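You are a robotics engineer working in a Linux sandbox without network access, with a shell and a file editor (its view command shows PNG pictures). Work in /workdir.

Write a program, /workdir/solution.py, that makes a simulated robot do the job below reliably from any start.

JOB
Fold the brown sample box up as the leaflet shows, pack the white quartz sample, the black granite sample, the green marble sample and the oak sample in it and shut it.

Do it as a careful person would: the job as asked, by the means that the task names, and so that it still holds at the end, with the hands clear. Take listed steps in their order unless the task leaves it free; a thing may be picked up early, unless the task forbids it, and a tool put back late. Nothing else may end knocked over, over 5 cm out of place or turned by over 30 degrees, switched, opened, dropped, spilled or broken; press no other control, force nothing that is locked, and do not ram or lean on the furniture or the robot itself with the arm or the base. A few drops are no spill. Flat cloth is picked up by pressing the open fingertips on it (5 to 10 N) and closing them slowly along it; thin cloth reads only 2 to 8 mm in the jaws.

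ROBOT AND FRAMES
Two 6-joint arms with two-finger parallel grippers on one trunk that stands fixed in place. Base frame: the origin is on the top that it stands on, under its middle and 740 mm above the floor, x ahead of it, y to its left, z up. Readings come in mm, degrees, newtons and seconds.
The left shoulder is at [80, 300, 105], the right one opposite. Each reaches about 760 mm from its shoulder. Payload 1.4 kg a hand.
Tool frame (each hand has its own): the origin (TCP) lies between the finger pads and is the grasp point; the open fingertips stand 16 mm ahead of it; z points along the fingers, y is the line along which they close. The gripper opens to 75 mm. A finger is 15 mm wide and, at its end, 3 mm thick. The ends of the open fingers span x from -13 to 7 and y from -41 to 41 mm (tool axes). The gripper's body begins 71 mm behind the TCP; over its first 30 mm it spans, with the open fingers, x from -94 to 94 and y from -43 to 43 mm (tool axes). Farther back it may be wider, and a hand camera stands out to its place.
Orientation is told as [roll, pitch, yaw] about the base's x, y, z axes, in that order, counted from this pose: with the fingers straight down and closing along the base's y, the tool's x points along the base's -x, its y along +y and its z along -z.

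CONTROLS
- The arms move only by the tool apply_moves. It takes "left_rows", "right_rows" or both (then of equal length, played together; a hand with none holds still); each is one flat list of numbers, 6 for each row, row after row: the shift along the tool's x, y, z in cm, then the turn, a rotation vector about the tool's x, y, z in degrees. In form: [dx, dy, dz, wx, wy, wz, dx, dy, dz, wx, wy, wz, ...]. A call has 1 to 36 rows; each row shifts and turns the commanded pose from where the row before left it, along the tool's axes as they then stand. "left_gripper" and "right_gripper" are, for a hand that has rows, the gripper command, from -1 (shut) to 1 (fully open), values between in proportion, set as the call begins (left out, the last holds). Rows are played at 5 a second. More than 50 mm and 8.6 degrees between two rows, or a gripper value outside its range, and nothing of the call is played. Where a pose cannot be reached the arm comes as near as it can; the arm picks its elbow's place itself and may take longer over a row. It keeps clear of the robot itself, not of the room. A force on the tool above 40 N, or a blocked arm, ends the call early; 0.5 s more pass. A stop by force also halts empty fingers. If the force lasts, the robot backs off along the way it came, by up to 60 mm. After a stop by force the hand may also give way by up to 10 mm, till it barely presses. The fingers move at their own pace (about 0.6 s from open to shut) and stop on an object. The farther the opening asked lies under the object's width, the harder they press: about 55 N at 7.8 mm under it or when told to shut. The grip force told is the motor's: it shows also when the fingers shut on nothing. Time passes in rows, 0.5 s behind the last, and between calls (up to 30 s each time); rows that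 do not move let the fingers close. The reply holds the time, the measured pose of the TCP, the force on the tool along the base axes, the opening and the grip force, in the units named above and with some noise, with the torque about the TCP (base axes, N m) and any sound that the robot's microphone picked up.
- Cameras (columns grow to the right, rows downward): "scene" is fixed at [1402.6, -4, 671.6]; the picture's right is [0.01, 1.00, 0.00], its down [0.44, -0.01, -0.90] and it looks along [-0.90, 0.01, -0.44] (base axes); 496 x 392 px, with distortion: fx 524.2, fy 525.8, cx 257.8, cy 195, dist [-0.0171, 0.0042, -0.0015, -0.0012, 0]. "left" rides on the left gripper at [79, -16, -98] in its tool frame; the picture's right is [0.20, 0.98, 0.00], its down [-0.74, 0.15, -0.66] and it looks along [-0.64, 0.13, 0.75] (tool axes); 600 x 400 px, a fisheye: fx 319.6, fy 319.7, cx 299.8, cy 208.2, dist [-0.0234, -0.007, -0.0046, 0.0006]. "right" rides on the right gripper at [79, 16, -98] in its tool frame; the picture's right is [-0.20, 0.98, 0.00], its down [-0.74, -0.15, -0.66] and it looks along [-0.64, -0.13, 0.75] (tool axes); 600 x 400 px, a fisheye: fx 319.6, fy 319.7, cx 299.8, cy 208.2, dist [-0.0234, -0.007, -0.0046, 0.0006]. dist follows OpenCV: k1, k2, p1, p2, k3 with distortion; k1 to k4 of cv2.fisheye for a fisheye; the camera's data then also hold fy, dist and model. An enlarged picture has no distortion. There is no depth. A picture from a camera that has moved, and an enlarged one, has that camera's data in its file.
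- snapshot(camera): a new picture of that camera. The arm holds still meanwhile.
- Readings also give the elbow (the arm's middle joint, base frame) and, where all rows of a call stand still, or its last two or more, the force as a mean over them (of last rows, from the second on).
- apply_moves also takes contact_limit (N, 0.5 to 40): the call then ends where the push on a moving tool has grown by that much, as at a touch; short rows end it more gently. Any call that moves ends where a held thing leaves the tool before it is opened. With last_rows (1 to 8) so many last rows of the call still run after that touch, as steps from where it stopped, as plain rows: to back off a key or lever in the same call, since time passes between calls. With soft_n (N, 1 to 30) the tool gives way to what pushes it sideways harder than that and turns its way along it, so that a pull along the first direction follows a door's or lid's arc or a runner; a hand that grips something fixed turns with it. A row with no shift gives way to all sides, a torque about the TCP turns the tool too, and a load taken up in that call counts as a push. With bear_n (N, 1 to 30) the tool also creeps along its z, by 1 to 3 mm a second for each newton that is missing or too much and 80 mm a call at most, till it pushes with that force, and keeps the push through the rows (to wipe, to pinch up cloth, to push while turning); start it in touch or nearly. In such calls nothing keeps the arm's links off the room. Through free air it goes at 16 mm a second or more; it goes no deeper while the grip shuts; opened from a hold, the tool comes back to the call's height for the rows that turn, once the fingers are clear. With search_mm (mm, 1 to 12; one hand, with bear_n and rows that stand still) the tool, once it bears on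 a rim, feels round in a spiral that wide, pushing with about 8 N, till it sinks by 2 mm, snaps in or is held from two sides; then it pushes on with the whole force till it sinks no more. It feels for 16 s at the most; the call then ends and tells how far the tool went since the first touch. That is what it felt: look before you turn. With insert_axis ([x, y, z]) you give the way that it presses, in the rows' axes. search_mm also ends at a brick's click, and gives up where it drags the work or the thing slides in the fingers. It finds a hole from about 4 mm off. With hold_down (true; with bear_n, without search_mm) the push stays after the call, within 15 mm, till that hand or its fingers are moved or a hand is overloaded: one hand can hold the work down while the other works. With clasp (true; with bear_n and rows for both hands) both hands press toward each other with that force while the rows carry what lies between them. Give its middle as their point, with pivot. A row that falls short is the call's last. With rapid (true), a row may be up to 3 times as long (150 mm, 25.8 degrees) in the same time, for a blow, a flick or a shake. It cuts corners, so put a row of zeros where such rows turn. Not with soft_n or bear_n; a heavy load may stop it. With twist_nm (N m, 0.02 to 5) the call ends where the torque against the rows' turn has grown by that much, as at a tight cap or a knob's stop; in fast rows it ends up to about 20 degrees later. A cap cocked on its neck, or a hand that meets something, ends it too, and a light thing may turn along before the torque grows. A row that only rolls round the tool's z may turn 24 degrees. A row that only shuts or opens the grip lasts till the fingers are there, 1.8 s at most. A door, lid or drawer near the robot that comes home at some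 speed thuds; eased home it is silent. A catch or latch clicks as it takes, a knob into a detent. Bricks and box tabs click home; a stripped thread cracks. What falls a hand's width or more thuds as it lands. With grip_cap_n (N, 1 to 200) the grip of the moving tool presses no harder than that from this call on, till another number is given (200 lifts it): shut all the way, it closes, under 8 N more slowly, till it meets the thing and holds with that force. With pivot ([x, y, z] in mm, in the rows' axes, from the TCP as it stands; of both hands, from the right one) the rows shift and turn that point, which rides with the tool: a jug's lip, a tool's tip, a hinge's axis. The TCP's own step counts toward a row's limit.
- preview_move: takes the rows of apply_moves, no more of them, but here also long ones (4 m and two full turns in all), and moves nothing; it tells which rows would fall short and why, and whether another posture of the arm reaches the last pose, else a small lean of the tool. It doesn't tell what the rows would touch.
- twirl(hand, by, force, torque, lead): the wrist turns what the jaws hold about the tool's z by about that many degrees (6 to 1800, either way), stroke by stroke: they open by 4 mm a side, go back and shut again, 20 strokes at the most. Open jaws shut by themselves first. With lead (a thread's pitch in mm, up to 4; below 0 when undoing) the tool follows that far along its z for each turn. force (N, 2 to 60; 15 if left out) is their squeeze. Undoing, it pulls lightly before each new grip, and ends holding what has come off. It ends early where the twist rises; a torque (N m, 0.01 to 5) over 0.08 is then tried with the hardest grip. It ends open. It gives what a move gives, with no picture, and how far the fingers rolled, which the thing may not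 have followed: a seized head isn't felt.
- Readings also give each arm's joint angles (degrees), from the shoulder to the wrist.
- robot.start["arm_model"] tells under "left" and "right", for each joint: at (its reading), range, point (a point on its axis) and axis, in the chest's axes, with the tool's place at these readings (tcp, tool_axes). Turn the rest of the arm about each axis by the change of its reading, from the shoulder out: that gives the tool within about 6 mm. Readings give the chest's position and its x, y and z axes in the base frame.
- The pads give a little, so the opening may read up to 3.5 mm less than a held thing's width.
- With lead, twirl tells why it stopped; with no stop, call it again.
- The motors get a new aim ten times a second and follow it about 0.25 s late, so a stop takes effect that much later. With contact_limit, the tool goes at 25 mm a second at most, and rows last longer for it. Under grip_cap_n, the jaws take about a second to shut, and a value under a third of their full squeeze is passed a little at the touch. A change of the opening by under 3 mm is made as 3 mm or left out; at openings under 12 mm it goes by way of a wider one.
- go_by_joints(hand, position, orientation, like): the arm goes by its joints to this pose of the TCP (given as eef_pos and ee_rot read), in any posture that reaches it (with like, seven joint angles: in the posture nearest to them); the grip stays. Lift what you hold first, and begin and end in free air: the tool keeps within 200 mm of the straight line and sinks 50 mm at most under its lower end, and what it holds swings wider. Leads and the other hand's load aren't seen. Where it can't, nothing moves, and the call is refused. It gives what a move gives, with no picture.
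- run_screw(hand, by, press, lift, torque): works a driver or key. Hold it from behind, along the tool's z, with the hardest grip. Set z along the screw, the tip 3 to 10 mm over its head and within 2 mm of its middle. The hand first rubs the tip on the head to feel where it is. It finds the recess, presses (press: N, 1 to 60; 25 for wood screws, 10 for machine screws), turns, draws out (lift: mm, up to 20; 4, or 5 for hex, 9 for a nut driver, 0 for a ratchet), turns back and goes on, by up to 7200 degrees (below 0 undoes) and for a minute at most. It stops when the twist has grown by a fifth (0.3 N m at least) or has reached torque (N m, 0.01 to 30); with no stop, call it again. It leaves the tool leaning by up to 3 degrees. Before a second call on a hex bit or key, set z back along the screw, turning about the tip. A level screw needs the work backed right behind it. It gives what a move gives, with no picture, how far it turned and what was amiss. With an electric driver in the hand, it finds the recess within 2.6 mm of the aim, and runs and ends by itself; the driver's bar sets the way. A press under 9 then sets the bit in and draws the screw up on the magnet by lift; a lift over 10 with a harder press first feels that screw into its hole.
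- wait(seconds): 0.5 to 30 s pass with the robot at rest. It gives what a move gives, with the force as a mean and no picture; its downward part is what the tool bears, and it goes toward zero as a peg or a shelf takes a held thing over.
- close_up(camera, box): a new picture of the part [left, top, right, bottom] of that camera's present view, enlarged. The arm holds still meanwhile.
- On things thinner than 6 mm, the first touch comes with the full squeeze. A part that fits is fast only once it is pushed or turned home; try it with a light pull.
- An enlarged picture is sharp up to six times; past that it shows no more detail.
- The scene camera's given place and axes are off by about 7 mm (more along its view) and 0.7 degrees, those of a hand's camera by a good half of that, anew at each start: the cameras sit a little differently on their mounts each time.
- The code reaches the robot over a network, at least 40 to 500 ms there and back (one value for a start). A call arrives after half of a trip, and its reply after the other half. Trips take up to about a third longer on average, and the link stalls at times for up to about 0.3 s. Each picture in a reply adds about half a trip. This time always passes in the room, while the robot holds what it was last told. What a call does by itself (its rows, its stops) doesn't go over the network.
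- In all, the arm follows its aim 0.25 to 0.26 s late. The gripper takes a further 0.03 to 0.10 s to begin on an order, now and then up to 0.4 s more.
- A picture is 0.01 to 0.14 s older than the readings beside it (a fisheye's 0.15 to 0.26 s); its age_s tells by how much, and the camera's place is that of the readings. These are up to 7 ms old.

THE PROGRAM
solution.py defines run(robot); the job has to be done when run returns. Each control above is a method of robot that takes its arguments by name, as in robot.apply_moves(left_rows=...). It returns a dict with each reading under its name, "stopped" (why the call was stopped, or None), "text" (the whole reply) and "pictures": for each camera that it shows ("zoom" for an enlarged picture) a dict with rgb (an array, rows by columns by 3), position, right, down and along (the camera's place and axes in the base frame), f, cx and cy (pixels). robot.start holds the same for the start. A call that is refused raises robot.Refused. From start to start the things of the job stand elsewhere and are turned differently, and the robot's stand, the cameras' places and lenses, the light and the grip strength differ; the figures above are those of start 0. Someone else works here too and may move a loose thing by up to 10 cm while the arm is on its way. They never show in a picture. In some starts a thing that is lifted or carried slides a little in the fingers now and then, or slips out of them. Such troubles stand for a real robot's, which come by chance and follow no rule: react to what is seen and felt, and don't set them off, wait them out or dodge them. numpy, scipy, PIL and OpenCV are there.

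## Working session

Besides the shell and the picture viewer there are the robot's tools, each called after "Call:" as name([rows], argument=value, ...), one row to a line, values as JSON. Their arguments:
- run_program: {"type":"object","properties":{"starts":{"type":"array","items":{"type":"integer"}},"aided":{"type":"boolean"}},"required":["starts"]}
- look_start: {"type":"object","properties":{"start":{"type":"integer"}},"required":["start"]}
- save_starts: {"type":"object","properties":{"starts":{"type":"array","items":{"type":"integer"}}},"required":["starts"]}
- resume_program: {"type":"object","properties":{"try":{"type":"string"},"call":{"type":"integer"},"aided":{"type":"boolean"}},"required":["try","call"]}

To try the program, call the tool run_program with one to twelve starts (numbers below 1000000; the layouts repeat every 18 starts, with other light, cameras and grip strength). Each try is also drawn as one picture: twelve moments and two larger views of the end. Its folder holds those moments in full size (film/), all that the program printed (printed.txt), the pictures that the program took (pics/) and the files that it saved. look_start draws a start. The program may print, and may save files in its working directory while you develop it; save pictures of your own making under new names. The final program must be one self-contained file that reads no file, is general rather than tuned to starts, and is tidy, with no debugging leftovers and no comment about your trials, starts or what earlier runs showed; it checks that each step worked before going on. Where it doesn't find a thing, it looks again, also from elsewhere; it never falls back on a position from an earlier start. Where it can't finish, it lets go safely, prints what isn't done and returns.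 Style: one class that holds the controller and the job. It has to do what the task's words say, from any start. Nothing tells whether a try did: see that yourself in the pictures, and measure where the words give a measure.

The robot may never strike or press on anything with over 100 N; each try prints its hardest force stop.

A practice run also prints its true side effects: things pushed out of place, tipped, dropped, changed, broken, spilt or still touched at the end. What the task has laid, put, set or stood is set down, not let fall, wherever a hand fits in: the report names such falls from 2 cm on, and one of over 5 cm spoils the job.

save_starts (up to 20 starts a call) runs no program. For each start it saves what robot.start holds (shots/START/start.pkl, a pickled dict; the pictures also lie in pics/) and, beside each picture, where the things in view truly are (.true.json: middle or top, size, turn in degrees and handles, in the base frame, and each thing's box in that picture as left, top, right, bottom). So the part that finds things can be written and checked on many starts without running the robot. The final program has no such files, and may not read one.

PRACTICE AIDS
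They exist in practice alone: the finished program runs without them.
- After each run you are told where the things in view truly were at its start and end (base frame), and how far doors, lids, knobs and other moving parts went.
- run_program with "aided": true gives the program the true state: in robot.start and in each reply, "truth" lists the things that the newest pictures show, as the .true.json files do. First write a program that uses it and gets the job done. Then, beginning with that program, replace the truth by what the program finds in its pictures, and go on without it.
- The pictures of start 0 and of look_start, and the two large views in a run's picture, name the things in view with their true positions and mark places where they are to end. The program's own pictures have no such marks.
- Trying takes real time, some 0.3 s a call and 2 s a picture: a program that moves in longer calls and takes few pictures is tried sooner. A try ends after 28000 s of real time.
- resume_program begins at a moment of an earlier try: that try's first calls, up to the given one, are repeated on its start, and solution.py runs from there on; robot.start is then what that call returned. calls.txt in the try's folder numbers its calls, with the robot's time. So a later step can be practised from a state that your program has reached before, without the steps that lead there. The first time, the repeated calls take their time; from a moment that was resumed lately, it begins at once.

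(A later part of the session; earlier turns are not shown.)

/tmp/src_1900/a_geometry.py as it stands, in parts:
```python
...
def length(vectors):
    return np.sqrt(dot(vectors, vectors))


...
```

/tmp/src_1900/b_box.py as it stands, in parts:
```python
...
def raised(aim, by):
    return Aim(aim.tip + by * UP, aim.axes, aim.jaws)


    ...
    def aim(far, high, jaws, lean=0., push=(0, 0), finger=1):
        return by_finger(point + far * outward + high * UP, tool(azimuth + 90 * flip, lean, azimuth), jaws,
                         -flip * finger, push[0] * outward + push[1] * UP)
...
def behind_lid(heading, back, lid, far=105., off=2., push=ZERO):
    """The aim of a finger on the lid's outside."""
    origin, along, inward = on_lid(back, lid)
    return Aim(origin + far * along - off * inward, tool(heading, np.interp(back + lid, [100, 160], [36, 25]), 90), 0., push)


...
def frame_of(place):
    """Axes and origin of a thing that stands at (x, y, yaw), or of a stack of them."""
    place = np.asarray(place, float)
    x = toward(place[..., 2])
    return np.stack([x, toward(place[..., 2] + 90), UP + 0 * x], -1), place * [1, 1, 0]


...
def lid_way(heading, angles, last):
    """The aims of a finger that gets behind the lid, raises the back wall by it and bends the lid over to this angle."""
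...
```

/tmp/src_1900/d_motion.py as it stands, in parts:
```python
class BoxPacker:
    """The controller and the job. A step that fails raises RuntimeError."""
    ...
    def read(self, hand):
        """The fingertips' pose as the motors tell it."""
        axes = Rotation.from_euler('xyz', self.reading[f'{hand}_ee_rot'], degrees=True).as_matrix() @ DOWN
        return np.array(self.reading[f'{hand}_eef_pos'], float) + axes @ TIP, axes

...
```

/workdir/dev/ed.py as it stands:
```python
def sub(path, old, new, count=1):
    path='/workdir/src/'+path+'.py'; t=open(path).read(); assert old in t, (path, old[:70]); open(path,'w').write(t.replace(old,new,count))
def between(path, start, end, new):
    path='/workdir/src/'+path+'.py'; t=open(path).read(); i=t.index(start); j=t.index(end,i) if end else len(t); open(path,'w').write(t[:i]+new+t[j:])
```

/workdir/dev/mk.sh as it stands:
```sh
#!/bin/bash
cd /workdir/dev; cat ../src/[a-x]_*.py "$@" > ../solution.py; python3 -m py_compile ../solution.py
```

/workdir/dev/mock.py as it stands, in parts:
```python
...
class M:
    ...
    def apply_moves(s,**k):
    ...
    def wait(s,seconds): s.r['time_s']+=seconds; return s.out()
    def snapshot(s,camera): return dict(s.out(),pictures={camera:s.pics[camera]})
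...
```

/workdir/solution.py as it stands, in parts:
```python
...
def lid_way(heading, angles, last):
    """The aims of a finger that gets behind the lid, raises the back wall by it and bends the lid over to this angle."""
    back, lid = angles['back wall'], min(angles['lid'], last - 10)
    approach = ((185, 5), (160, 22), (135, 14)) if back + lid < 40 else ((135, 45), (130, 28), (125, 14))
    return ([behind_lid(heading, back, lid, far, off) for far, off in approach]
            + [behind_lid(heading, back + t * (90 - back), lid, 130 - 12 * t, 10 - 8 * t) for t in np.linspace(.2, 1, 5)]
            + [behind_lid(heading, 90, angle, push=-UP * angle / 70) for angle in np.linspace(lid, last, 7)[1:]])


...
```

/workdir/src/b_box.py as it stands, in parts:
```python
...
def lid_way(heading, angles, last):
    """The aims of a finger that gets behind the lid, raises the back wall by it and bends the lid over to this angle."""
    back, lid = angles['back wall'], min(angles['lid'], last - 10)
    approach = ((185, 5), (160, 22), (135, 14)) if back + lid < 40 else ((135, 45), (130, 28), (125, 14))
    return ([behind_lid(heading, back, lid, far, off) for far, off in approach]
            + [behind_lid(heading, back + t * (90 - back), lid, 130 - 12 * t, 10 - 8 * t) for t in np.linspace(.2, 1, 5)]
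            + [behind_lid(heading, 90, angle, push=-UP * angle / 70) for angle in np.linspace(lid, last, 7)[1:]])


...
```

```bash
cd /workdir; sed -n 1,130p src/g_fold.py
```

```text
    # -------------------------------------------------------------------------------- working on the box

    def work(self, *aims, mm=30., still=0):
        """Takes the working hand through aims in the box's frame, while the other one holds the box."""
        if self.rehearsal is not None:
            self.rehearsal += aims
            return
        ways = {self.worker: [self.in_room(aim._replace(tip=aim.tip + self.level * UP)) for aim in aims]}
        if self.holding:
            ways[OTHER[self.worker]] = [bearing(self.holding, aim.push) for aim in ways[self.worker]]
        self.move(ways, mm, still)

    def pause(self, seconds):
        if self.rehearsal is None:
            self.call('wait', seconds=seconds)

    def height_reached(self):
        return 0. if self.rehearsal is not None else self.pose(self.worker)[0][2] - self.level

    def meets_push(self):
        push = self.aim[self.worker].push if self.rehearsal is None else None
        return push is None or self.felt(self.worker) @ push > .4 * push @ push

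    def land(self, aim):
        """Sets the working hand down on the table. Its heights then count from where it has felt the table."""
        self.work(raised(aim, 20), raised(aim, 8), raised(aim, 2), raised(aim, -5))
        self.level = self.height_reached()

    def has_sample(self):
        """Whether the jaws are as far apart as a sample is wide, or as it is thick: it may have come to stand on its edge."""
        return any(abs(self.jaws(self.worker) - size) < 5 for size in (SAMPLE, SAMPLE_HEIGHT))

    def hold_lid(self, angle, force):
        if self.rehearsal is None:
            aim = self.in_room(behind_lid(0, 90, angle, push=-force * UP))
            self.holding = aim._replace(axes=self.holding.axes)

    # -------------------------------------------------------------------------------- the manoeuvres
    # They are written in the box's frame. A style is one way to hold the hand for them.

    def riding(self, aim, way):
        """The aims of a hand that rides along with the box through these places."""
        aims = self.in_box(carried(aim, *frame_of(way)))._replace(jaws=np.full(len(way), aim.jaws))
        return [picked(aims, index) for index in range(len(way))]

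    def arrive(self, goal, doubts):
        if self.rehearsal is None:
            self.place = np.array(goal)
            self.doubt(PLACE, doubts)

    def drag(self, way, y, heading, side):
        """Slides the flat blank with the fingertips pressed on it. They slip a little, so they go farther than it is to."""
        touch, shifts = Aim(np.array([0, y, CARD]), tool(heading, 20, heading + side)), (way - way[0]) * [1, 1, 0] @ frame_of(way[0])[0]
        aheads = np.gradient(shifts, axis=0) / (length(np.gradient(shifts, axis=0))[:, None] + .1)
        end = touch._replace(tip=touch.tip + 1.1 * shifts[-1] + 6 * aheads[-1])
        self.work(raised(touch, 75))
        self.work(raised(touch, 20), raised(touch, 6), touch, touch._replace(push=-9 * UP))
        self.work(*[touch._replace(tip=touch.tip + 1.1 * shift, push=3.5 * ahead - 9 * UP) for shift, ahead in zip(shifts, aheads)],
                  end._replace(push=3.5 * aheads[-1] - 9 * UP), mm=8, still=1)
        self.work(end._replace(push=-6 * UP), end, raised(end, 10), raised(end, 75))
        self.arrive(way[-1], 2 * [5 + length(shifts[-1]) / 8] + [3])

    def carry(self, way, wall, along, lean):
        """Slides the box over the table by one of its walls."""
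        opened, aims = on_wall(wall, along, lean, 32), self.riding(on_wall(wall, along, lean), way)
        self.work(raised(opened, 50))
        self.work(opened, mm=15)
        self.work(aims[0], still=3)
        self.work(*aims[1:], mm=18)
        opened = self.riding(opened, way)[-1]
        self.work(opened, still=2)
        self.work(raised(opened, 50))
        self.arrive(way[-1], (6, 6, 3))

    def catch_edge(self, at, edge):
        """Slides the back of the shut fingers over the table and presses it on the card's edge."""
        self.land(at(edge + 12, 0, 0, -7))
        self.work(at(edge + 12, 0, 0, -7, (0, -4)), at(edge + 2, 0, 0, -7, (-4.5, -4)),
                  at(edge, 0, 0, -7, (-7, -4)), at(edge, 0, 0, -7, (-7, -2)))

    def fold_side(self, sign, flip, y):
        """Lifts a side by the fingers' friction on its edge and bends it far beyond square. Where it slips off,
        it stays a little raised, so that a fingertip gets under it."""
        at, first = across(sign * HALF * EX + y * EY, sign * EX, flip), self.angles[f'{NAME[sign]} side']
        self.work(at(WALL + 12, 65, 0, -7))
        if first < 55:
            for _ in range(4):
                self.catch_edge(at, WALL)
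                self.work(swept(at, 14, -7, 7, 4.3), swept(at, 22, -7, 7, 4.7), swept(at, 34, -5, 6, 5.3), mm=3)
                if first > 25 or self.meets_push():
                    break
                self.work(at(WALL - 4, 28, 0, -7, (-2, 0)), at(WALL + 12, 32, 0, -7), mm=12)
            else:
                raise RuntimeError('the side slips off the finger')
            self.work(swept(at, 46, -3, 4.5, 5.3), swept(at, 60, 0, 3, 5.3), mm=4)
        else:
            self.work(at(WALL + 12, 28, 0))
        self.work(at(16, 34, 0, 0, (-5, 0)), at(-7, 35, 0, 4, (-4, -1)), at(-22, 31, 0, 8, (-4.5, -2)), at(-29.5, 25.5, 0, 8, (-4, -2.7)), mm=6)
        self.pause(8)
        self.work(at(-23, 40, 0, 8), at(20, 60, 0, 4), at(30, 80, 0))

    def nudge_side(self, sign, flip):
        at = across(sign * HALF * EX, sign * EX, flip)
        self.work(at(35, 80, 0))
        self.work(at(35, 36, 0), at(6, 36, 0), at(6, 36, 0, 0, (-1, 0)), at(30, 45, 0), at(30, 80, 0), mm=10)

    def fold_ear(self, sign, end):
        """Sweeps an ear round with one finger, pinches it toward its side wall, and sets that wall upright again.
        The finger leans so as to push low down: a push on the ear's top would tip the wall in and jam the ear."""
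        crease, out, on = np.array([sign * HALF, end * EAR_CREASE, 0.]), sign * EX, end * EY

        def at(x, y, high=30., jaws=46., lean=0., push=ZERO):
            return by_finger(crease + out * x + on * (y + 6) + high * UP, tool(90 * end, lean, 90 - 90 * sign), jaws, sign * end, push)

        def round_at(angle):
            (c, s), inward, upward = cos_sin(angle), np.clip(angle / 45 - 1, 0, 1), np.clip(angle / 90 - .5, 0, 1)
            return at(7 + 5 * inward - (46 - 6 * inward) * s, (45 - 9 * inward) * c + 1.5, 20 + 10 * upward, 46, 18 - 18 * upward,
                      -1.5 * (out * c + on * s) * np.clip(angle / 30, 0, 1))

        first = min(self.angles[f'{NAME[sign]} {END[end]} ear'] - 32, 40)
        self.work(raised(round_at(first), 58))
        self.work(*map(round_at, np.linspace(first, 135, 12)), mm=9)
        self.work(at(-22, -38, jaws=24), mm=10, still=2)
        self.work(at(-5, -40, jaws=8)._replace(jaws=5 if end > 0 else 21), mm=10, still=5)
        self.work(at(-26, -25), at(-26, -25, 62), at(-24, -48, 62), at(-24, -48, 36), at(-44, -48, 36), at(-44, -48, 80), mm=12)

    def crease_top(self, flip):
        """Bends the inner wall up by its edge and back over the front wall, which creases the wall's top."""
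        at, edge = across(-HALF * EY, -EY, flip), -HALF - FRONT_END
```

```bash
cd /workdir; cat src/h_job.py
```

```text
    # -------------------------------------------------------------------------------- the steps

    def front_steps(self, angles):
        """Like the other lists of steps, this gives them in groups. Within a group their order is free."""
        flips, on_floor = either_hand((1, -1)), partial(presses, [(0, 25)], 12)
        beside = {sign: partial(presses, [(-25 * sign, 0)], 12) for sign in NAME}
        yield [Step(f'fold the {name} side up', partial(self.fold_side, sign), either_hand((1, -1), (0, -45, 45)),
                    partial(presses, [(-25 * sign, y) for y in (0, -40, 40)], 12), {f'{name} side': (83, 69)})
               for sign, name in NAME.items() if max(angles[f'{name} {which} ear'] for which in END.values()) < 25]
        yield [Step(f'fold the {name} {which} ear in', partial(self.fold_ear, sign, end), either_hand(),
                    partial(presses, [(-35 * sign, -20 * end)] + [(0, 200)] * (end > 0), 12),
                    {f'{name} {which} ear': (82, 68) if end < 0 else (93, 84)})
               for (sign, name), (end, which) in product(NAME.items(), END.items())]
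        if angles['front wall'] < 22:
            yield [Step('crease the wall top', self.crease_top, flips, on_floor, {'wall top': (62, 35)})]
            yield [Step('fold the front wall up', self.raise_front, flips, partial(presses, [(0, 5)], 12),
                        {'front wall': (45, 22), 'wall top': (50, 0), 'left side': (83, 0), 'right side': (83, 0)})]
        yield [Step(words, partial(self.nudge_side, sign), flips, beside[sign], {f'{name} side': (83, 75)}) for sign, name in NAME.items()
               if self.tries[words := f'set the {name} side upright'] <= self.tries['lock the front wall']]
        yield [Step('lock the front wall', self.lock_front, flips, on_floor,
                    {name: (angle, 999 if hangs_on(name, ['front wall']) else None) for name, angle in LOCKED.items()})]

    def lid_steps(self, angles):
        on_floor = partial(presses, [(0, -40), (0, -5)], 12)
        wings = [Step(f'bend the {name} wing', partial(self.roll_wing, sign), either_hand((0, 15, 30)), on_floor,
                      {f'{name} lid wing': (70, 55), 'back wall': (38, 0)}) for sign, name in NAME.items()]
        flap = Step('bend the flap', self.roll_flap, either_hand((1, -1), (0, 20)), on_floor, {'lid flap': (58, 40), 'back wall': (22, -9)})
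        if not all(is_done(step, angles) for step in wings + [flap]):
            yield [Step('fold the back wall up', self.raise_back, either_hand((1, -1), (20, 35, 50)), None, {'back wall': (38, 25)})]
        yield wings
        yield [flap]
        yield [Step(f'set the {name} wing', partial(self.press_wing, sign), either_hand((0, 90, 180, 270), (0, 15, 25)),
                    lambda angles, sign=sign: presses([(-40 * sign, 112)], 12, {**angles, **LAID_OUT}),
                    {f'{name} lid wing': (98, 88), 'back wall': (15, -9)}, held=LAID_OUT) for sign, name in NAME.items()]

    def grip_on(self, name, hand, lean, panels=PANELS):
        """The best grip on a sample with this hand, for putting it down at this lean, and its room beside these panels."""
        x, y, yaw = self.samples[name]
        turns = list(product((0, 12), yaw + np.arange(0, 360, 90)))
        grips = [Aim(np.array([x, y, TRAY_FLOOR + GRIP_HEIGHT]), tool(turn, lean + more, turn + 180), 62.) for more, turn in turns]
        rooms = self.room_of(hand, stacked([stacked([raised(grip, 40), raised(grip, CARRYING_HEIGHT)]) for grip in grips]), ZERO)[0]
        reach, middles, _ = bulk(hand, stacked(grips))
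        others = np.array([(*place[:2], TRAY_FLOOR) for other, place in self.sample_places().items() if other != name] + [999 * UP])
        gaps = np.minimum(gap_between(middles, RADII, others, np.full(len(others), 26)),
                          clear_of_box(self.in_box(stacked(grips)), self.angles, panels))
        rooms = np.min([rooms, 3 * reach, gap_to_robot(middles), 2 * gaps + 5], 0)
        detours = length(turn_of(self.aim[hand].axes.T @ stacked(grips).axes))
        best = np.argmax(rooms.clip(max=ENOUGH) + rooms / 10 - np.array(turns)[:, 0] / 2 - detours / 40)
        return rooms[best], grips[best]

    def packing_styles(self, name, angles, panels):
        styles, rooms = {}, {(hand, lean): self.grip_on(name, hand, lean, panels)[0] for hand, lean in product(HANDS, PICK_LEANS)}
        for ((hand, lean), room), heading in product(rooms.items(), (0, 90, 180, 270)):
            aim = Aim(np.array([*SLOTS[name], CARD + GRIP_HEIGHT]), tool(heading, lean, heading + 180), 54.)
            if room > np.clip(max(rooms.values()) - 5, -15, ENOUGH) and clear_of_box(aim, angles) > 1:
                styles.setdefault(hand, []).append((heading, lean))
        return styles

    def packing_steps(self, angles):
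        """Where the box is in the way of every grip, the step is planned without it: it will be slid aside."""
        for name in [name for name in SLOTS if name not in self.packed]:
            styles = self.packing_styles(name, angles, PANELS) or self.packing_styles(name, angles, ['floor'])
            if not styles:
                raise RuntimeError(f'no hand reaches the {name} sample')
            yield [Step(f'pack the {name} sample', partial(self.put_in, SLOTS[name]), styles, None, {}, name)]

    def shutting_steps(self, angles):
        swing = [{**angles, 'back wall': 90, 'lid': lid} for lid in (0, 16, 32, 48)]
        on_front = presses([(0, 3.5 - HALF)], 8, *swing, high=WALL + 2)
        yield [Step('fold the lid up', self.fold_lid, either_hand((0, 180)), lambda _: on_front, {'back wall': (42, 25), 'lid': (18, 8)})]
        styles = [(heading, to, 90 + to) for heading in range(0, 360, 45) for to in (-60, -90, -120)]
        ajar = {**angles, **AJAR, 'lid flap': 100}
        step = Step('shut the lid', self.shut_lid, {'left': styles}, lid_lifts,
                    {'back wall': (90, 80), 'lid': (88, 80), 'lid flap': (90, None)}, held=AJAR)
        gaps = clear_of_box(self.rehearse(step, ajar).aims['left'], ajar)[:, 3]
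        yield [step._replace(styles=dict.fromkeys(HANDS, [style for style, gap in zip(styles, gaps) if gap > 0]))]
        yield [Step('press the lid home', self.press_lid, either_hand((1, -1)), None, {'lid': (90, 88)})]

    def groups_left(self, angles):
        """The groups of steps still to do, each with the angles that those before it will leave."""
        folding = [self.front_steps] * (not self.locked) + [self.lid_steps] * (not self.packed)
        for groups in folding + [self.packing_steps, self.shutting_steps]:
            for group in groups(angles):
                if group := [step for step in group if step.sample or not is_done(step, angles)]:
                    yield group, angles
                    angles = reduce(after, group, angles)

    def plans_left(self, first):
        """The plans of the next few steps after this one."""
        steps = ((step, reduce(after, group[:index], angles)) for group, angles in self.groups_left(after(self.angles, first))
                 for index, step in enumerate(group) if step.words != first.words)
        return [self.rehearse(step, angles) for step, angles in islice(steps, 8)]

    # -------------------------------------------------------------------------------- the job

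    def get_ready(self):
        """Draws the hands in, and finds the box, the samples and what else is on the table."""
        self.lenses = self.lenses or {camera: self.shot_of(camera, picture) for camera, picture in self.reading['pictures'].items()}
        for hand in HANDS:
            self.resync(hand)
        self.move({hand: [drawn_in(hand, SIDE[hand] * azimuth_of(self.aim[hand].tip - FOOT[hand]))] for hand in HANDS})
        shots = [self.lenses[hand] for hand in HANDS] + self.survey()
        self.map_table(shots)
        self.find_box(shots)
        self.map_table(shots + self.find_samples(list(SLOTS), self.tray_middle()))

    def make_room(self, group):
        """Slides the box to where the hands can do one of these steps, unless they can where it is. Gives that step's plan."""
        plans, goal = [self.rehearse(step, self.angles) for step in group], None
        for _ in range(8):
            rooms = [self.room_for(plan, self.place) for plan in plans]
            room, plan = max(rooms), plans[np.argmax(rooms)]
            arrived = goal is not None and apart(goal, self.place) < 25
            if room >= FAIR and (goal is None or not self.handles()) or room > 0 and arrived:
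                return plan
            places, costs, first_leg = self.routes()
            if goal is None or arrived:
                new = apart(places, self.place) >= 30 * arrived
                chains = [[plan] + self.plans_left(plan.step) * bool(self.handles()) for plan in plans]
                goal = max((self.find_place(chain, places[new], costs[new]) for chain in chains), key=lambda found: found[1])[0]
                if room > 0 and (goal is None or max(self.room_for(plan, goal) for plan in plans) < room + 3):
                    return plan
                if goal is None:
                    raise RuntimeError('there is no room for it')
            self.carry_out(self.moving_plan(first_leg(goal)))
            self.inspect([])
        raise RuntimeError('the box does not get to its place')

    def box_has_stayed(self, *cameras):
        place = self.place
        self.track([self.snap(camera) for camera in cameras])
        return apart(self.place, place) < 15

    def fetch(self, name, hand, lean):
        """Picks a sample up, after a look at it from just above. The open fingers feel for what it lies on."""
        for _ in range(3):
            grip = self.grip_on(name, hand, lean)[1]
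            self.go_to({hand: raised(grip, 70)})
            blocks = self.blocks_in(self.snap(hand), grip.tip, 24)
            if not blocks or blocks[0].merit < 5 or not looks_like(blocks[0].shares, name, self.packed):
                self.find_samples([name for name in SLOTS if name not in self.packed], grip.tip)
                raise RuntimeError(f'the {name} sample is not where it was')
            self.samples[name] = blocks[0].place
            (room, grip), hover = self.grip_on(name, hand, lean), grip
            if room < -15:
                raise RuntimeError(f'the {hand} hand does not reach the {name} sample')
            if length(grip.tip - hover.tip) < 10 and length(turn_of(grip.axes.T @ hover.axes)) < 20:
                break
        self.move({hand: [raised(grip, 30), raised(grip, 10), grip, raised(grip, -GRIP_HEIGHT - 2)._replace(push=-2.5 * UP)]}, mm=15)
        felt = raised(grip, self.pose(hand)[0][2] + GRIP_HEIGHT - grip.tip[2])
        self.move({hand: [felt]})
        self.move({hand: [felt._replace(jaws=0.)]}, still=4)
        if not self.has_sample():
            raise RuntimeError(f'the {name} sample is not in the hand')
        self.carrying = name, grip
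        self.move({hand: [raised(grip, CARRYING_HEIGHT)._replace(jaws=0.)]}, mm=20)

    def put_back(self):
        """After a mishap with a sample: sets it down where it came from, or finds it if it has slipped out."""
        name, grip = self.carrying
        if self.has_sample():
            self.go_to({self.worker: raised(grip, CARRYING_HEIGHT)._replace(jaws=0.)})
            self.set_down(self.in_box(grip))
        else:
            self.carrying = None
            self.find_samples([name], self.pose(self.worker)[0])

    def carry_out(self, plan):
        """Does a step with the hands that have the most room for it. They look before they touch the box."""
        choice = self.choose(plan, self.place)
        if not choice.hand:
            raise RuntimeError(f'there is no room to {plan.step.words}')
        self.worker, self.level, helper = choice.hand, 0., OTHER[choice.hand]
        self.setbacks[plan.step.words, choice.hand, choice.style] += 1
        if plan.step.sample:
            self.fetch(plan.step.sample, self.worker, choice.style[1])
        if choice.hold:
            hold = [picked(choice.hold, index) for index in range(len(choice.hold.tip))]
            self.go_to({helper: self.in_room(hold[0])})
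            if not self.box_has_stayed('scene', helper):
                raise RuntimeError('the box has been moved')
            self.move({helper: [self.in_room(aim) for aim in hold[1:]]}, mm=20)
            self.holding, self.angles = self.aim[helper], {**self.angles, **plan.step.held}
            self.doubt_angles(plan.step.held, 3)
        self.go_to({self.worker: self.in_room(picked(choice.aims, 0))})
        if not self.box_has_stayed(*['scene'] * (not self.holding), self.worker):
            raise RuntimeError('the box has been moved')
        plan.step.script(*choice.style)
        if plan.step.sample:
            self.packed.append(plan.step.sample)
            del self.samples[plan.step.sample]
        self.resync(self.worker)
        if self.holding:
            self.travel({self.worker: REST[self.worker]._replace(jaws=self.aim[self.worker].jaws)})
            hold, self.holding = self.holding, None
            self.move({helper: [raised(hold, 0), raised(hold, 80 - hold.tip[2])]})
        self.resync(helper)
        del self.setbacks[plan.step.words, choice.hand, choice.style]

    def back_off(self):
        """After a mishap: eases the hands, frees them from the card and takes them up."""
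        self.holding, self.squeeze = None, FULL_GRIP
        for hand in sorted(HANDS, key=lambda hand: hand != self.worker):
            aim = Aim(*self.pose(hand), self.aim[hand].jaws if self.carrying else max(self.aim[hand].jaws, 24))
            with suppress(RuntimeError):
                if aim.tip[2] < 150:
                    self.move({hand: [aim]}, still=2)
                    self.move({hand: [raised(drawn_back(aim, 25), 10), raised(drawn_back(aim, 40), max(20, 65 - aim.tip[2]))]}, mm=15)
            self.resync(hand)
        if self.carrying:
            self.put_back()

    def insist(self, look):
        """Gives a look several tries."""
        for _ in range(2):
            try:
                return look()
            except RuntimeError as trouble:
                print(f'Trying to look: {trouble}.')
                self.back_off()
        return look()

    def attempt(self, group):
        """Does one step of a group and measures what has come of it."""
        step, creases = group[0], []
        try:
            plan = self.make_room(group)
            step = plan.step
            creases = [name for name, (_, least) in step.result.items() if least is not None]
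            self.carry_out(plan)
            self.angles = after(self.angles, step)
        except RuntimeError as trouble:
            print(f'Trying to {step.words}: {trouble}.')
            self.back_off()
        self.tries[step.words] += 1
        known = LOCKED if self.locked else {}
        self.angles = {**self.angles, **known}
        self.insist(partial(self.inspect, [name for name in creases if name not in known]))

    def run(self):
        words = 'find the box and the samples'
        try:
            self.insist(self.get_ready)
            while group := next(self.groups_left(self.angles), [None])[0]:
                words = max((step.words for step in group), key=self.tries.__getitem__)
                if self.tries[words] >= MOST_TRIES:
                    raise RuntimeError('it has not worked in several tries')
                self.attempt(group)
        except (RuntimeError, self.robot.Refused) as trouble:
            print(f'Not done: could not {words} or go on from there, since {trouble}.')
            with suppress(RuntimeError):
                self.back_off()
        with suppress(RuntimeError):
            self.go_to({})


def run(robot):
    BoxPacker(robot).run()
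```

```bash
cd /workdir; python3 - <<'E'
import sys; sys.path.insert(0,'/workdir/dev')
from ed import *
sub('b_box', """    approach = ((185, 5), (160, 22), (135, 14)) if back + lid < 40 else ((135, 45), (130, 28), (125, 14))
    return ([behind_lid(heading, back, lid, far, off) for far, off in approach]
""", """    offsets = ((185, 5), (160, 22), (135, 14)) if back + lid < 40 else ((135, 45), (130, 28), (125, 14))
    approach = [behind_lid(heading, back, lid, far, off) for far, off in offsets]
    return ([raised(aim, max(3 - aim.tip[2], 0)) for aim in approach]
""")
E
cat > dev/p2.py <<'E'
np.set_printoptions(precision=1,suppress=True,linewidth=200)
def run(robot):
    s=BoxPacker(robot); things={}
    def tr(r):
        t=r.get('truth')
        for x in (t['things'] if isinstance(t, dict) else t or []): things[x['name'].replace('brown sample box','').strip() or 'box']=x
    def rep(r,tag):
        tr(r); s.reading=r; b=things['box']; B,o=frame_of([*b['centre'][:2],b['yaw']])
        print(tag,r.get('stopped') and 'STOP','box',b['centre'][:2],b['yaw'],*[f"{k} {things[k]['now']} z{things[k]['centre'][2]}" for k in ('back wall','lid','lid flap') if k in things])
        for h in ['right']:
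            tip,ax=s.read(h); print('   ',h,(tip-o)@B,'F',np.array(r[h+'_wrist_force'])@B)
        return B
    tr(robot.snapshot(camera='left')); tr(robot.snapshot(camera='scene')); B=rep(robot.wait(seconds=.5),'start')
    h='right'; ax=s.read(h)[1]
    way=lid_way(0,{'back wall':3,'lid':0},48)
    print([w.tip for w in way[:6]])
    for a,b in zip(way[:4],way[1:5]):
        d=b.tip-a.tip; n=int(np.ceil(length(d)/20))
        for _ in range(n):
            r=robot.apply_moves(right_rows=[*((B@d/n)@ax/10),0,0,0]); rep(r,'row')
            if r['stopped']: return
    robot.snapshot(camera='scene'); robot.snapshot(camera='right')
E
dev/mk.sh p2.py; grep -n "^TIP\|^DOWN" src/*.py; grep -n "def tool" -A8 src/*.py
```

```text
src/a_geometry.py:22:DOWN = np.diag([-1., 1., -1.])
src/a_geometry.py:91:TIP = np.array([-3., 0., 16.])                                # the fingertips' middle, from the TCP
src/a_geometry.py:65:def tool(heading, lean=0., lean_to=0.):
src/a_geometry.py-66-    """Axes of a hand that points down, its camera behind `heading`, its wrist leant toward `lean_to`."""
src/a_geometry.py-67-    return turn_by(lean * toward(lean_to + 90)) @ turn_by(heading * UP) @ DOWN
src/a_geometry.py-68-
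src/a_geometry.py-69-
src/a_geometry.py-70-def fingers(along, edge):
src/a_geometry.py-71-    """Axes of a hand whose fingers point `along`, with their straight edge toward `edge`."""
src/a_geometry.py-72-    x = edge - along * (edge @ along)
src/a_geometry.py-73-    x = x / length(x)
```

Call:
resume_program(try="runs/115_start145", call=517, aided=true)

```text
start 145: the program ran to its end; ended at 1274 s after 15 calls; force stops 0; side effects: sample box roll is still touched; sample box lid is still touched; picture: runs/118_start145/film.png
truly, at the start (base frame, mm): brown sample box middle [280.0, -74.0, 2.0], turned 75.0 degrees; white quartz sample middle [493.0, 182.0, 14.0], turned -52.0 degrees; brown sample box inside top [279.0, -74.0, 3.0], turned 75.0 degrees; black granite sample middle [474.0, 59.0, 14.0], turned -52.0 degrees; green marble sample middle [546.0, 123.0, 14.0], turned -44.0 degrees; oak sample middle [421.0, 118.0, 14.0], turned -51.0 degrees; brown sample box left front ear middle [353.0, -198.0, 2.0], turned to -0.0 degrees (shut 90.0, open 0.0); brown sample box inner wall middle [430.0, -114.0, 2.0], turned to 0.0 degrees (shut 90.0, open 0.0); brown sample box left side middle [254.0, -172.0, 2.0], turned to -0.0 degrees (shut 90.0, open 0.0); brown sample box wall top middle [404.0, -107.0, 2.0], turned to -0.0 degrees (shut 90.0, open 0.0); blue sample tray middle [484.0, 120.0, 6.0], turned -48.0 degrees; brown sample box front wall middle [378.0, -100.0, 2.0], turned to -0.0 degrees (shut 90.0, open 0.0); red t-shirt middle [184.0, 496.0, 34.0], its own corners (two of the hem, then the upper outer ends) [[221.0, 501.0, 1.0], [173.0, 468.0, 1.0], [140.0, 406.0, 1.0], [189.0, 562.0, 1.0]], the middle of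 its top edge [157.0, 474.0, 60.0], 17% lying open; brown sample box left back ear middle [158.0, -146.0, 2.0], turned to 0.0 degrees (shut 90.0, open 0.0); brown sample box right side middle [306.0, 23.0, 2.0], turned to -0.0 degrees (shut 90.0, open 0.0); brown sample box right front ear middle [405.0, -4.0, 2.0], turned to -0.0 degrees (shut 90.0, open 0.0)
truly, at the end (base frame, mm): brown sample box middle [247.0, 236.0, 2.0], turned 170.0 degrees; white quartz sample middle [269.0, 200.0, 13.0], turned 170.0 degrees; brown sample box inside top [247.0, 235.0, 3.0], turned 170.0 degrees; black granite sample middle [212.0, 211.0, 13.0], turned -10.0 degrees; green marble sample middle [278.0, 254.0, 13.0], turned -99.0 degrees; oak sample middle [222.0, 269.0, 13.0], turned -100.0 degrees; brown sample box wall top middle [259.0, 308.0, 50.0], turned to 86.1 degrees (shut 90.0, open 0.0); brown sample box lid flap middle [209.0, 12.0, 133.0], turned to 65.1 degrees (shut 90.0, open 0.0); brown sample box front wall middle [260.0, 312.0, 26.0], turned to 90.5 degrees (shut 90.0, open 0.0); brown sample box inner wall middle [258.0, 305.0, 26.0], turned to 93.0 degrees (shut 90.0, open 0.0); brown sample box left front ear middle [306.0, 301.0, 26.0], turned to 90.0 degrees (shut 90.0, open 0.0); brown sample box lid middle [218.0, 65.0, 71.0], turned to 2.7 degrees (shut 90.0, open 0.0); brown sample box left lid wing middle [287.0, 61.0, 87.0], turned to 98.3 degrees (shut 90.0, open 0.0); brown sample box right lid wing middle [150.0, 85.0, 87.0], turned to 97.0 degrees (shut 90.0, open 0.0); brown sample box right side middle [172.0, 249.0, 26.0], turned to 91.2 degrees (shut 90.0, open 0.0); brown sample box left side middle [322.0, 224.0, 26.0], turned to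 90.1 degrees (shut 90.0, open 0.0)
truly, parts that move: brown sample box left front ear turns from 90 (shut) to 0 (open) degrees: -0 at the start, -0 to 90 on the way, 90 at the end; brown sample box inner wall turns from 90 (shut) to 0 (open) degrees: 0 at the start, 0 to 93 on the way, 93 at the end; brown sample box left side turns from 90 (shut) to 0 (open) degrees: -0 at the start, -0 to 90.1 on the way, 90.1 at the end; brown sample box wall top turns from 90 (shut) to 0 (open) degrees: -0 at the start, -0 to 86.1 on the way, 86.1 at the end; brown sample box front wall turns from 90 (shut) to 0 (open) degrees: -0 at the start, -0 to 90.5 on the way, 90.5 at the end; brown sample box left back ear turns from 90 (shut) to 0 (open) degrees: 0 at the start, 0 to 0 on the way, 0 at the end; brown sample box right side turns from 90 (shut) to 0 (open) degrees: -0 at the start, -0 to 91.3 on the way, 91.2 at the end; brown sample box right front ear turns from 90 (shut) to 0 (open) degrees: -0 at the start, -0 to -0 on the way, -0 at the end
start None box [247.0, 236.0] 170.0 lid -0.5 z8.0 lid flap 64.9 z30.0
    right [ -4.4 311.2   8.4] F [1.  0.1 1. ]
[array([  0. , 309.4,   8.7]), array([  0. , 285.4,   3. ]), array([  0., 260.,   3.]), array([  0. , 244. ,  54.8]), array([  0. , 217.5, 102.3]), array([  0. , 178.2, 138.8])]
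row None box [247.0, 236.0] 170.0 lid -0.5 z8.0 lid flap 64.9 z30.0
    right [ -3.5 301.1   2.3] F [ 0.5  4.9 -1.7]
row None box [247.0, 236.0] 170.0 lid -0.5 z8.0 lid flap 64.9 z30.0
    right [ -3.8 289.1   0.2] F [ 0.   2.2 -0.1]
row None box [247.0, 236.0] 170.0 lid -0.5 z8.0 lid flap 64.9 z30.0
    right [ -4.7 277.2   0.2] F [0.2 2.4 0.9]
row None box [247.0, 236.0] 170.0 lid -1.0 z7.0 lid flap 69.1 z29.0
    right [ -4.7 267.3  -2.9] F [0.8 5.3 0.6]
row None box [247.0, 236.0] 170.0 lid -1.0 z14.0 lid flap 67.8 z40.0
    right [ -4.2 266.7   8.2] F [-0.2  2.2 -2.4]
row None box [247.0, 236.0] 170.0 lid -1.0 z23.0 lid flap 66.8 z54.0
    right [ -4.2 264.8  21.6] F [-0.2  5.2 -1.8]
row None box [247.0, 236.0] 170.0 lid -1.0 z32.0 lid flap 66.8 z69.0
    right [ -4.5 261.7  37.2] F [-0.4  3.7 -1.4]
row None box [247.0, 236.0] 170.0 lid -0.2 z41.0 lid flap 66.8 z84.0
    right [ -4.4 257.2  52.2] F [-2.   4.3 -0.5]
row None box [247.0, 236.0] 170.0 lid 0.6 z51.0 lid flap 65.3 z101.0
    right [ -4.9 250.3  68.8] F [ 0.7 11.   0.7]
row None box [247.0, 236.0] 170.0 lid 3.3 z69.0 lid flap 65.1 z129.0
    right [ -5.9 231.9  91.2] F [ 3.1  6.2 -2.3]
```

```bash
cd /workdir; python3 - <<'E'
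import sys; sys.path.insert(0,'/workdir/dev')
from ed import *
sub('b_box', '''    """The aims of a finger that gets behind the lid, raises the back wall by it and bends the lid over to this angle."""''',
 '''    """The aims of a finger that gets behind the lid, raises the back wall by it and bends the lid over to this angle.
    Where the lid lies low, the finger skims the table."""''')
E
dev/mk.sh; cp solution.py /tmp/final_2003.py; rm -rf /tmp/src_2003; cp -r src /tmp/src_2003; diff /tmp/final_1900.py solution.py; tail -5 solution.py
```

```text
436c436,437
<     """The aims of a finger that gets behind the lid, raises the back wall by it and bends the lid over to this angle."""
---
>     """The aims of a finger that gets behind the lid, raises the back wall by it and bends the lid over to this angle.
>     Where the lid lies low, the finger skims the table."""
438,439c439,441
<     approach = ((185, 5), (160, 22), (135, 14)) if back + lid < 40 else ((135, 45), (130, 28), (125, 14))
<     return ([behind_lid(heading, back, lid, far, off) for far, off in approach]
---
>     offsets = ((185, 5), (160, 22), (135, 14)) if back + lid < 40 else ((135, 45), (130, 28), (125, 14))
>     approach = [behind_lid(heading, back, lid, far, off) for far, off in offsets]
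>     return ([raised(aim, max(3 - aim.tip[2], 0)) for aim in approach]
            self.go_to({})


def run(robot):
    BoxPacker(robot).run()
```

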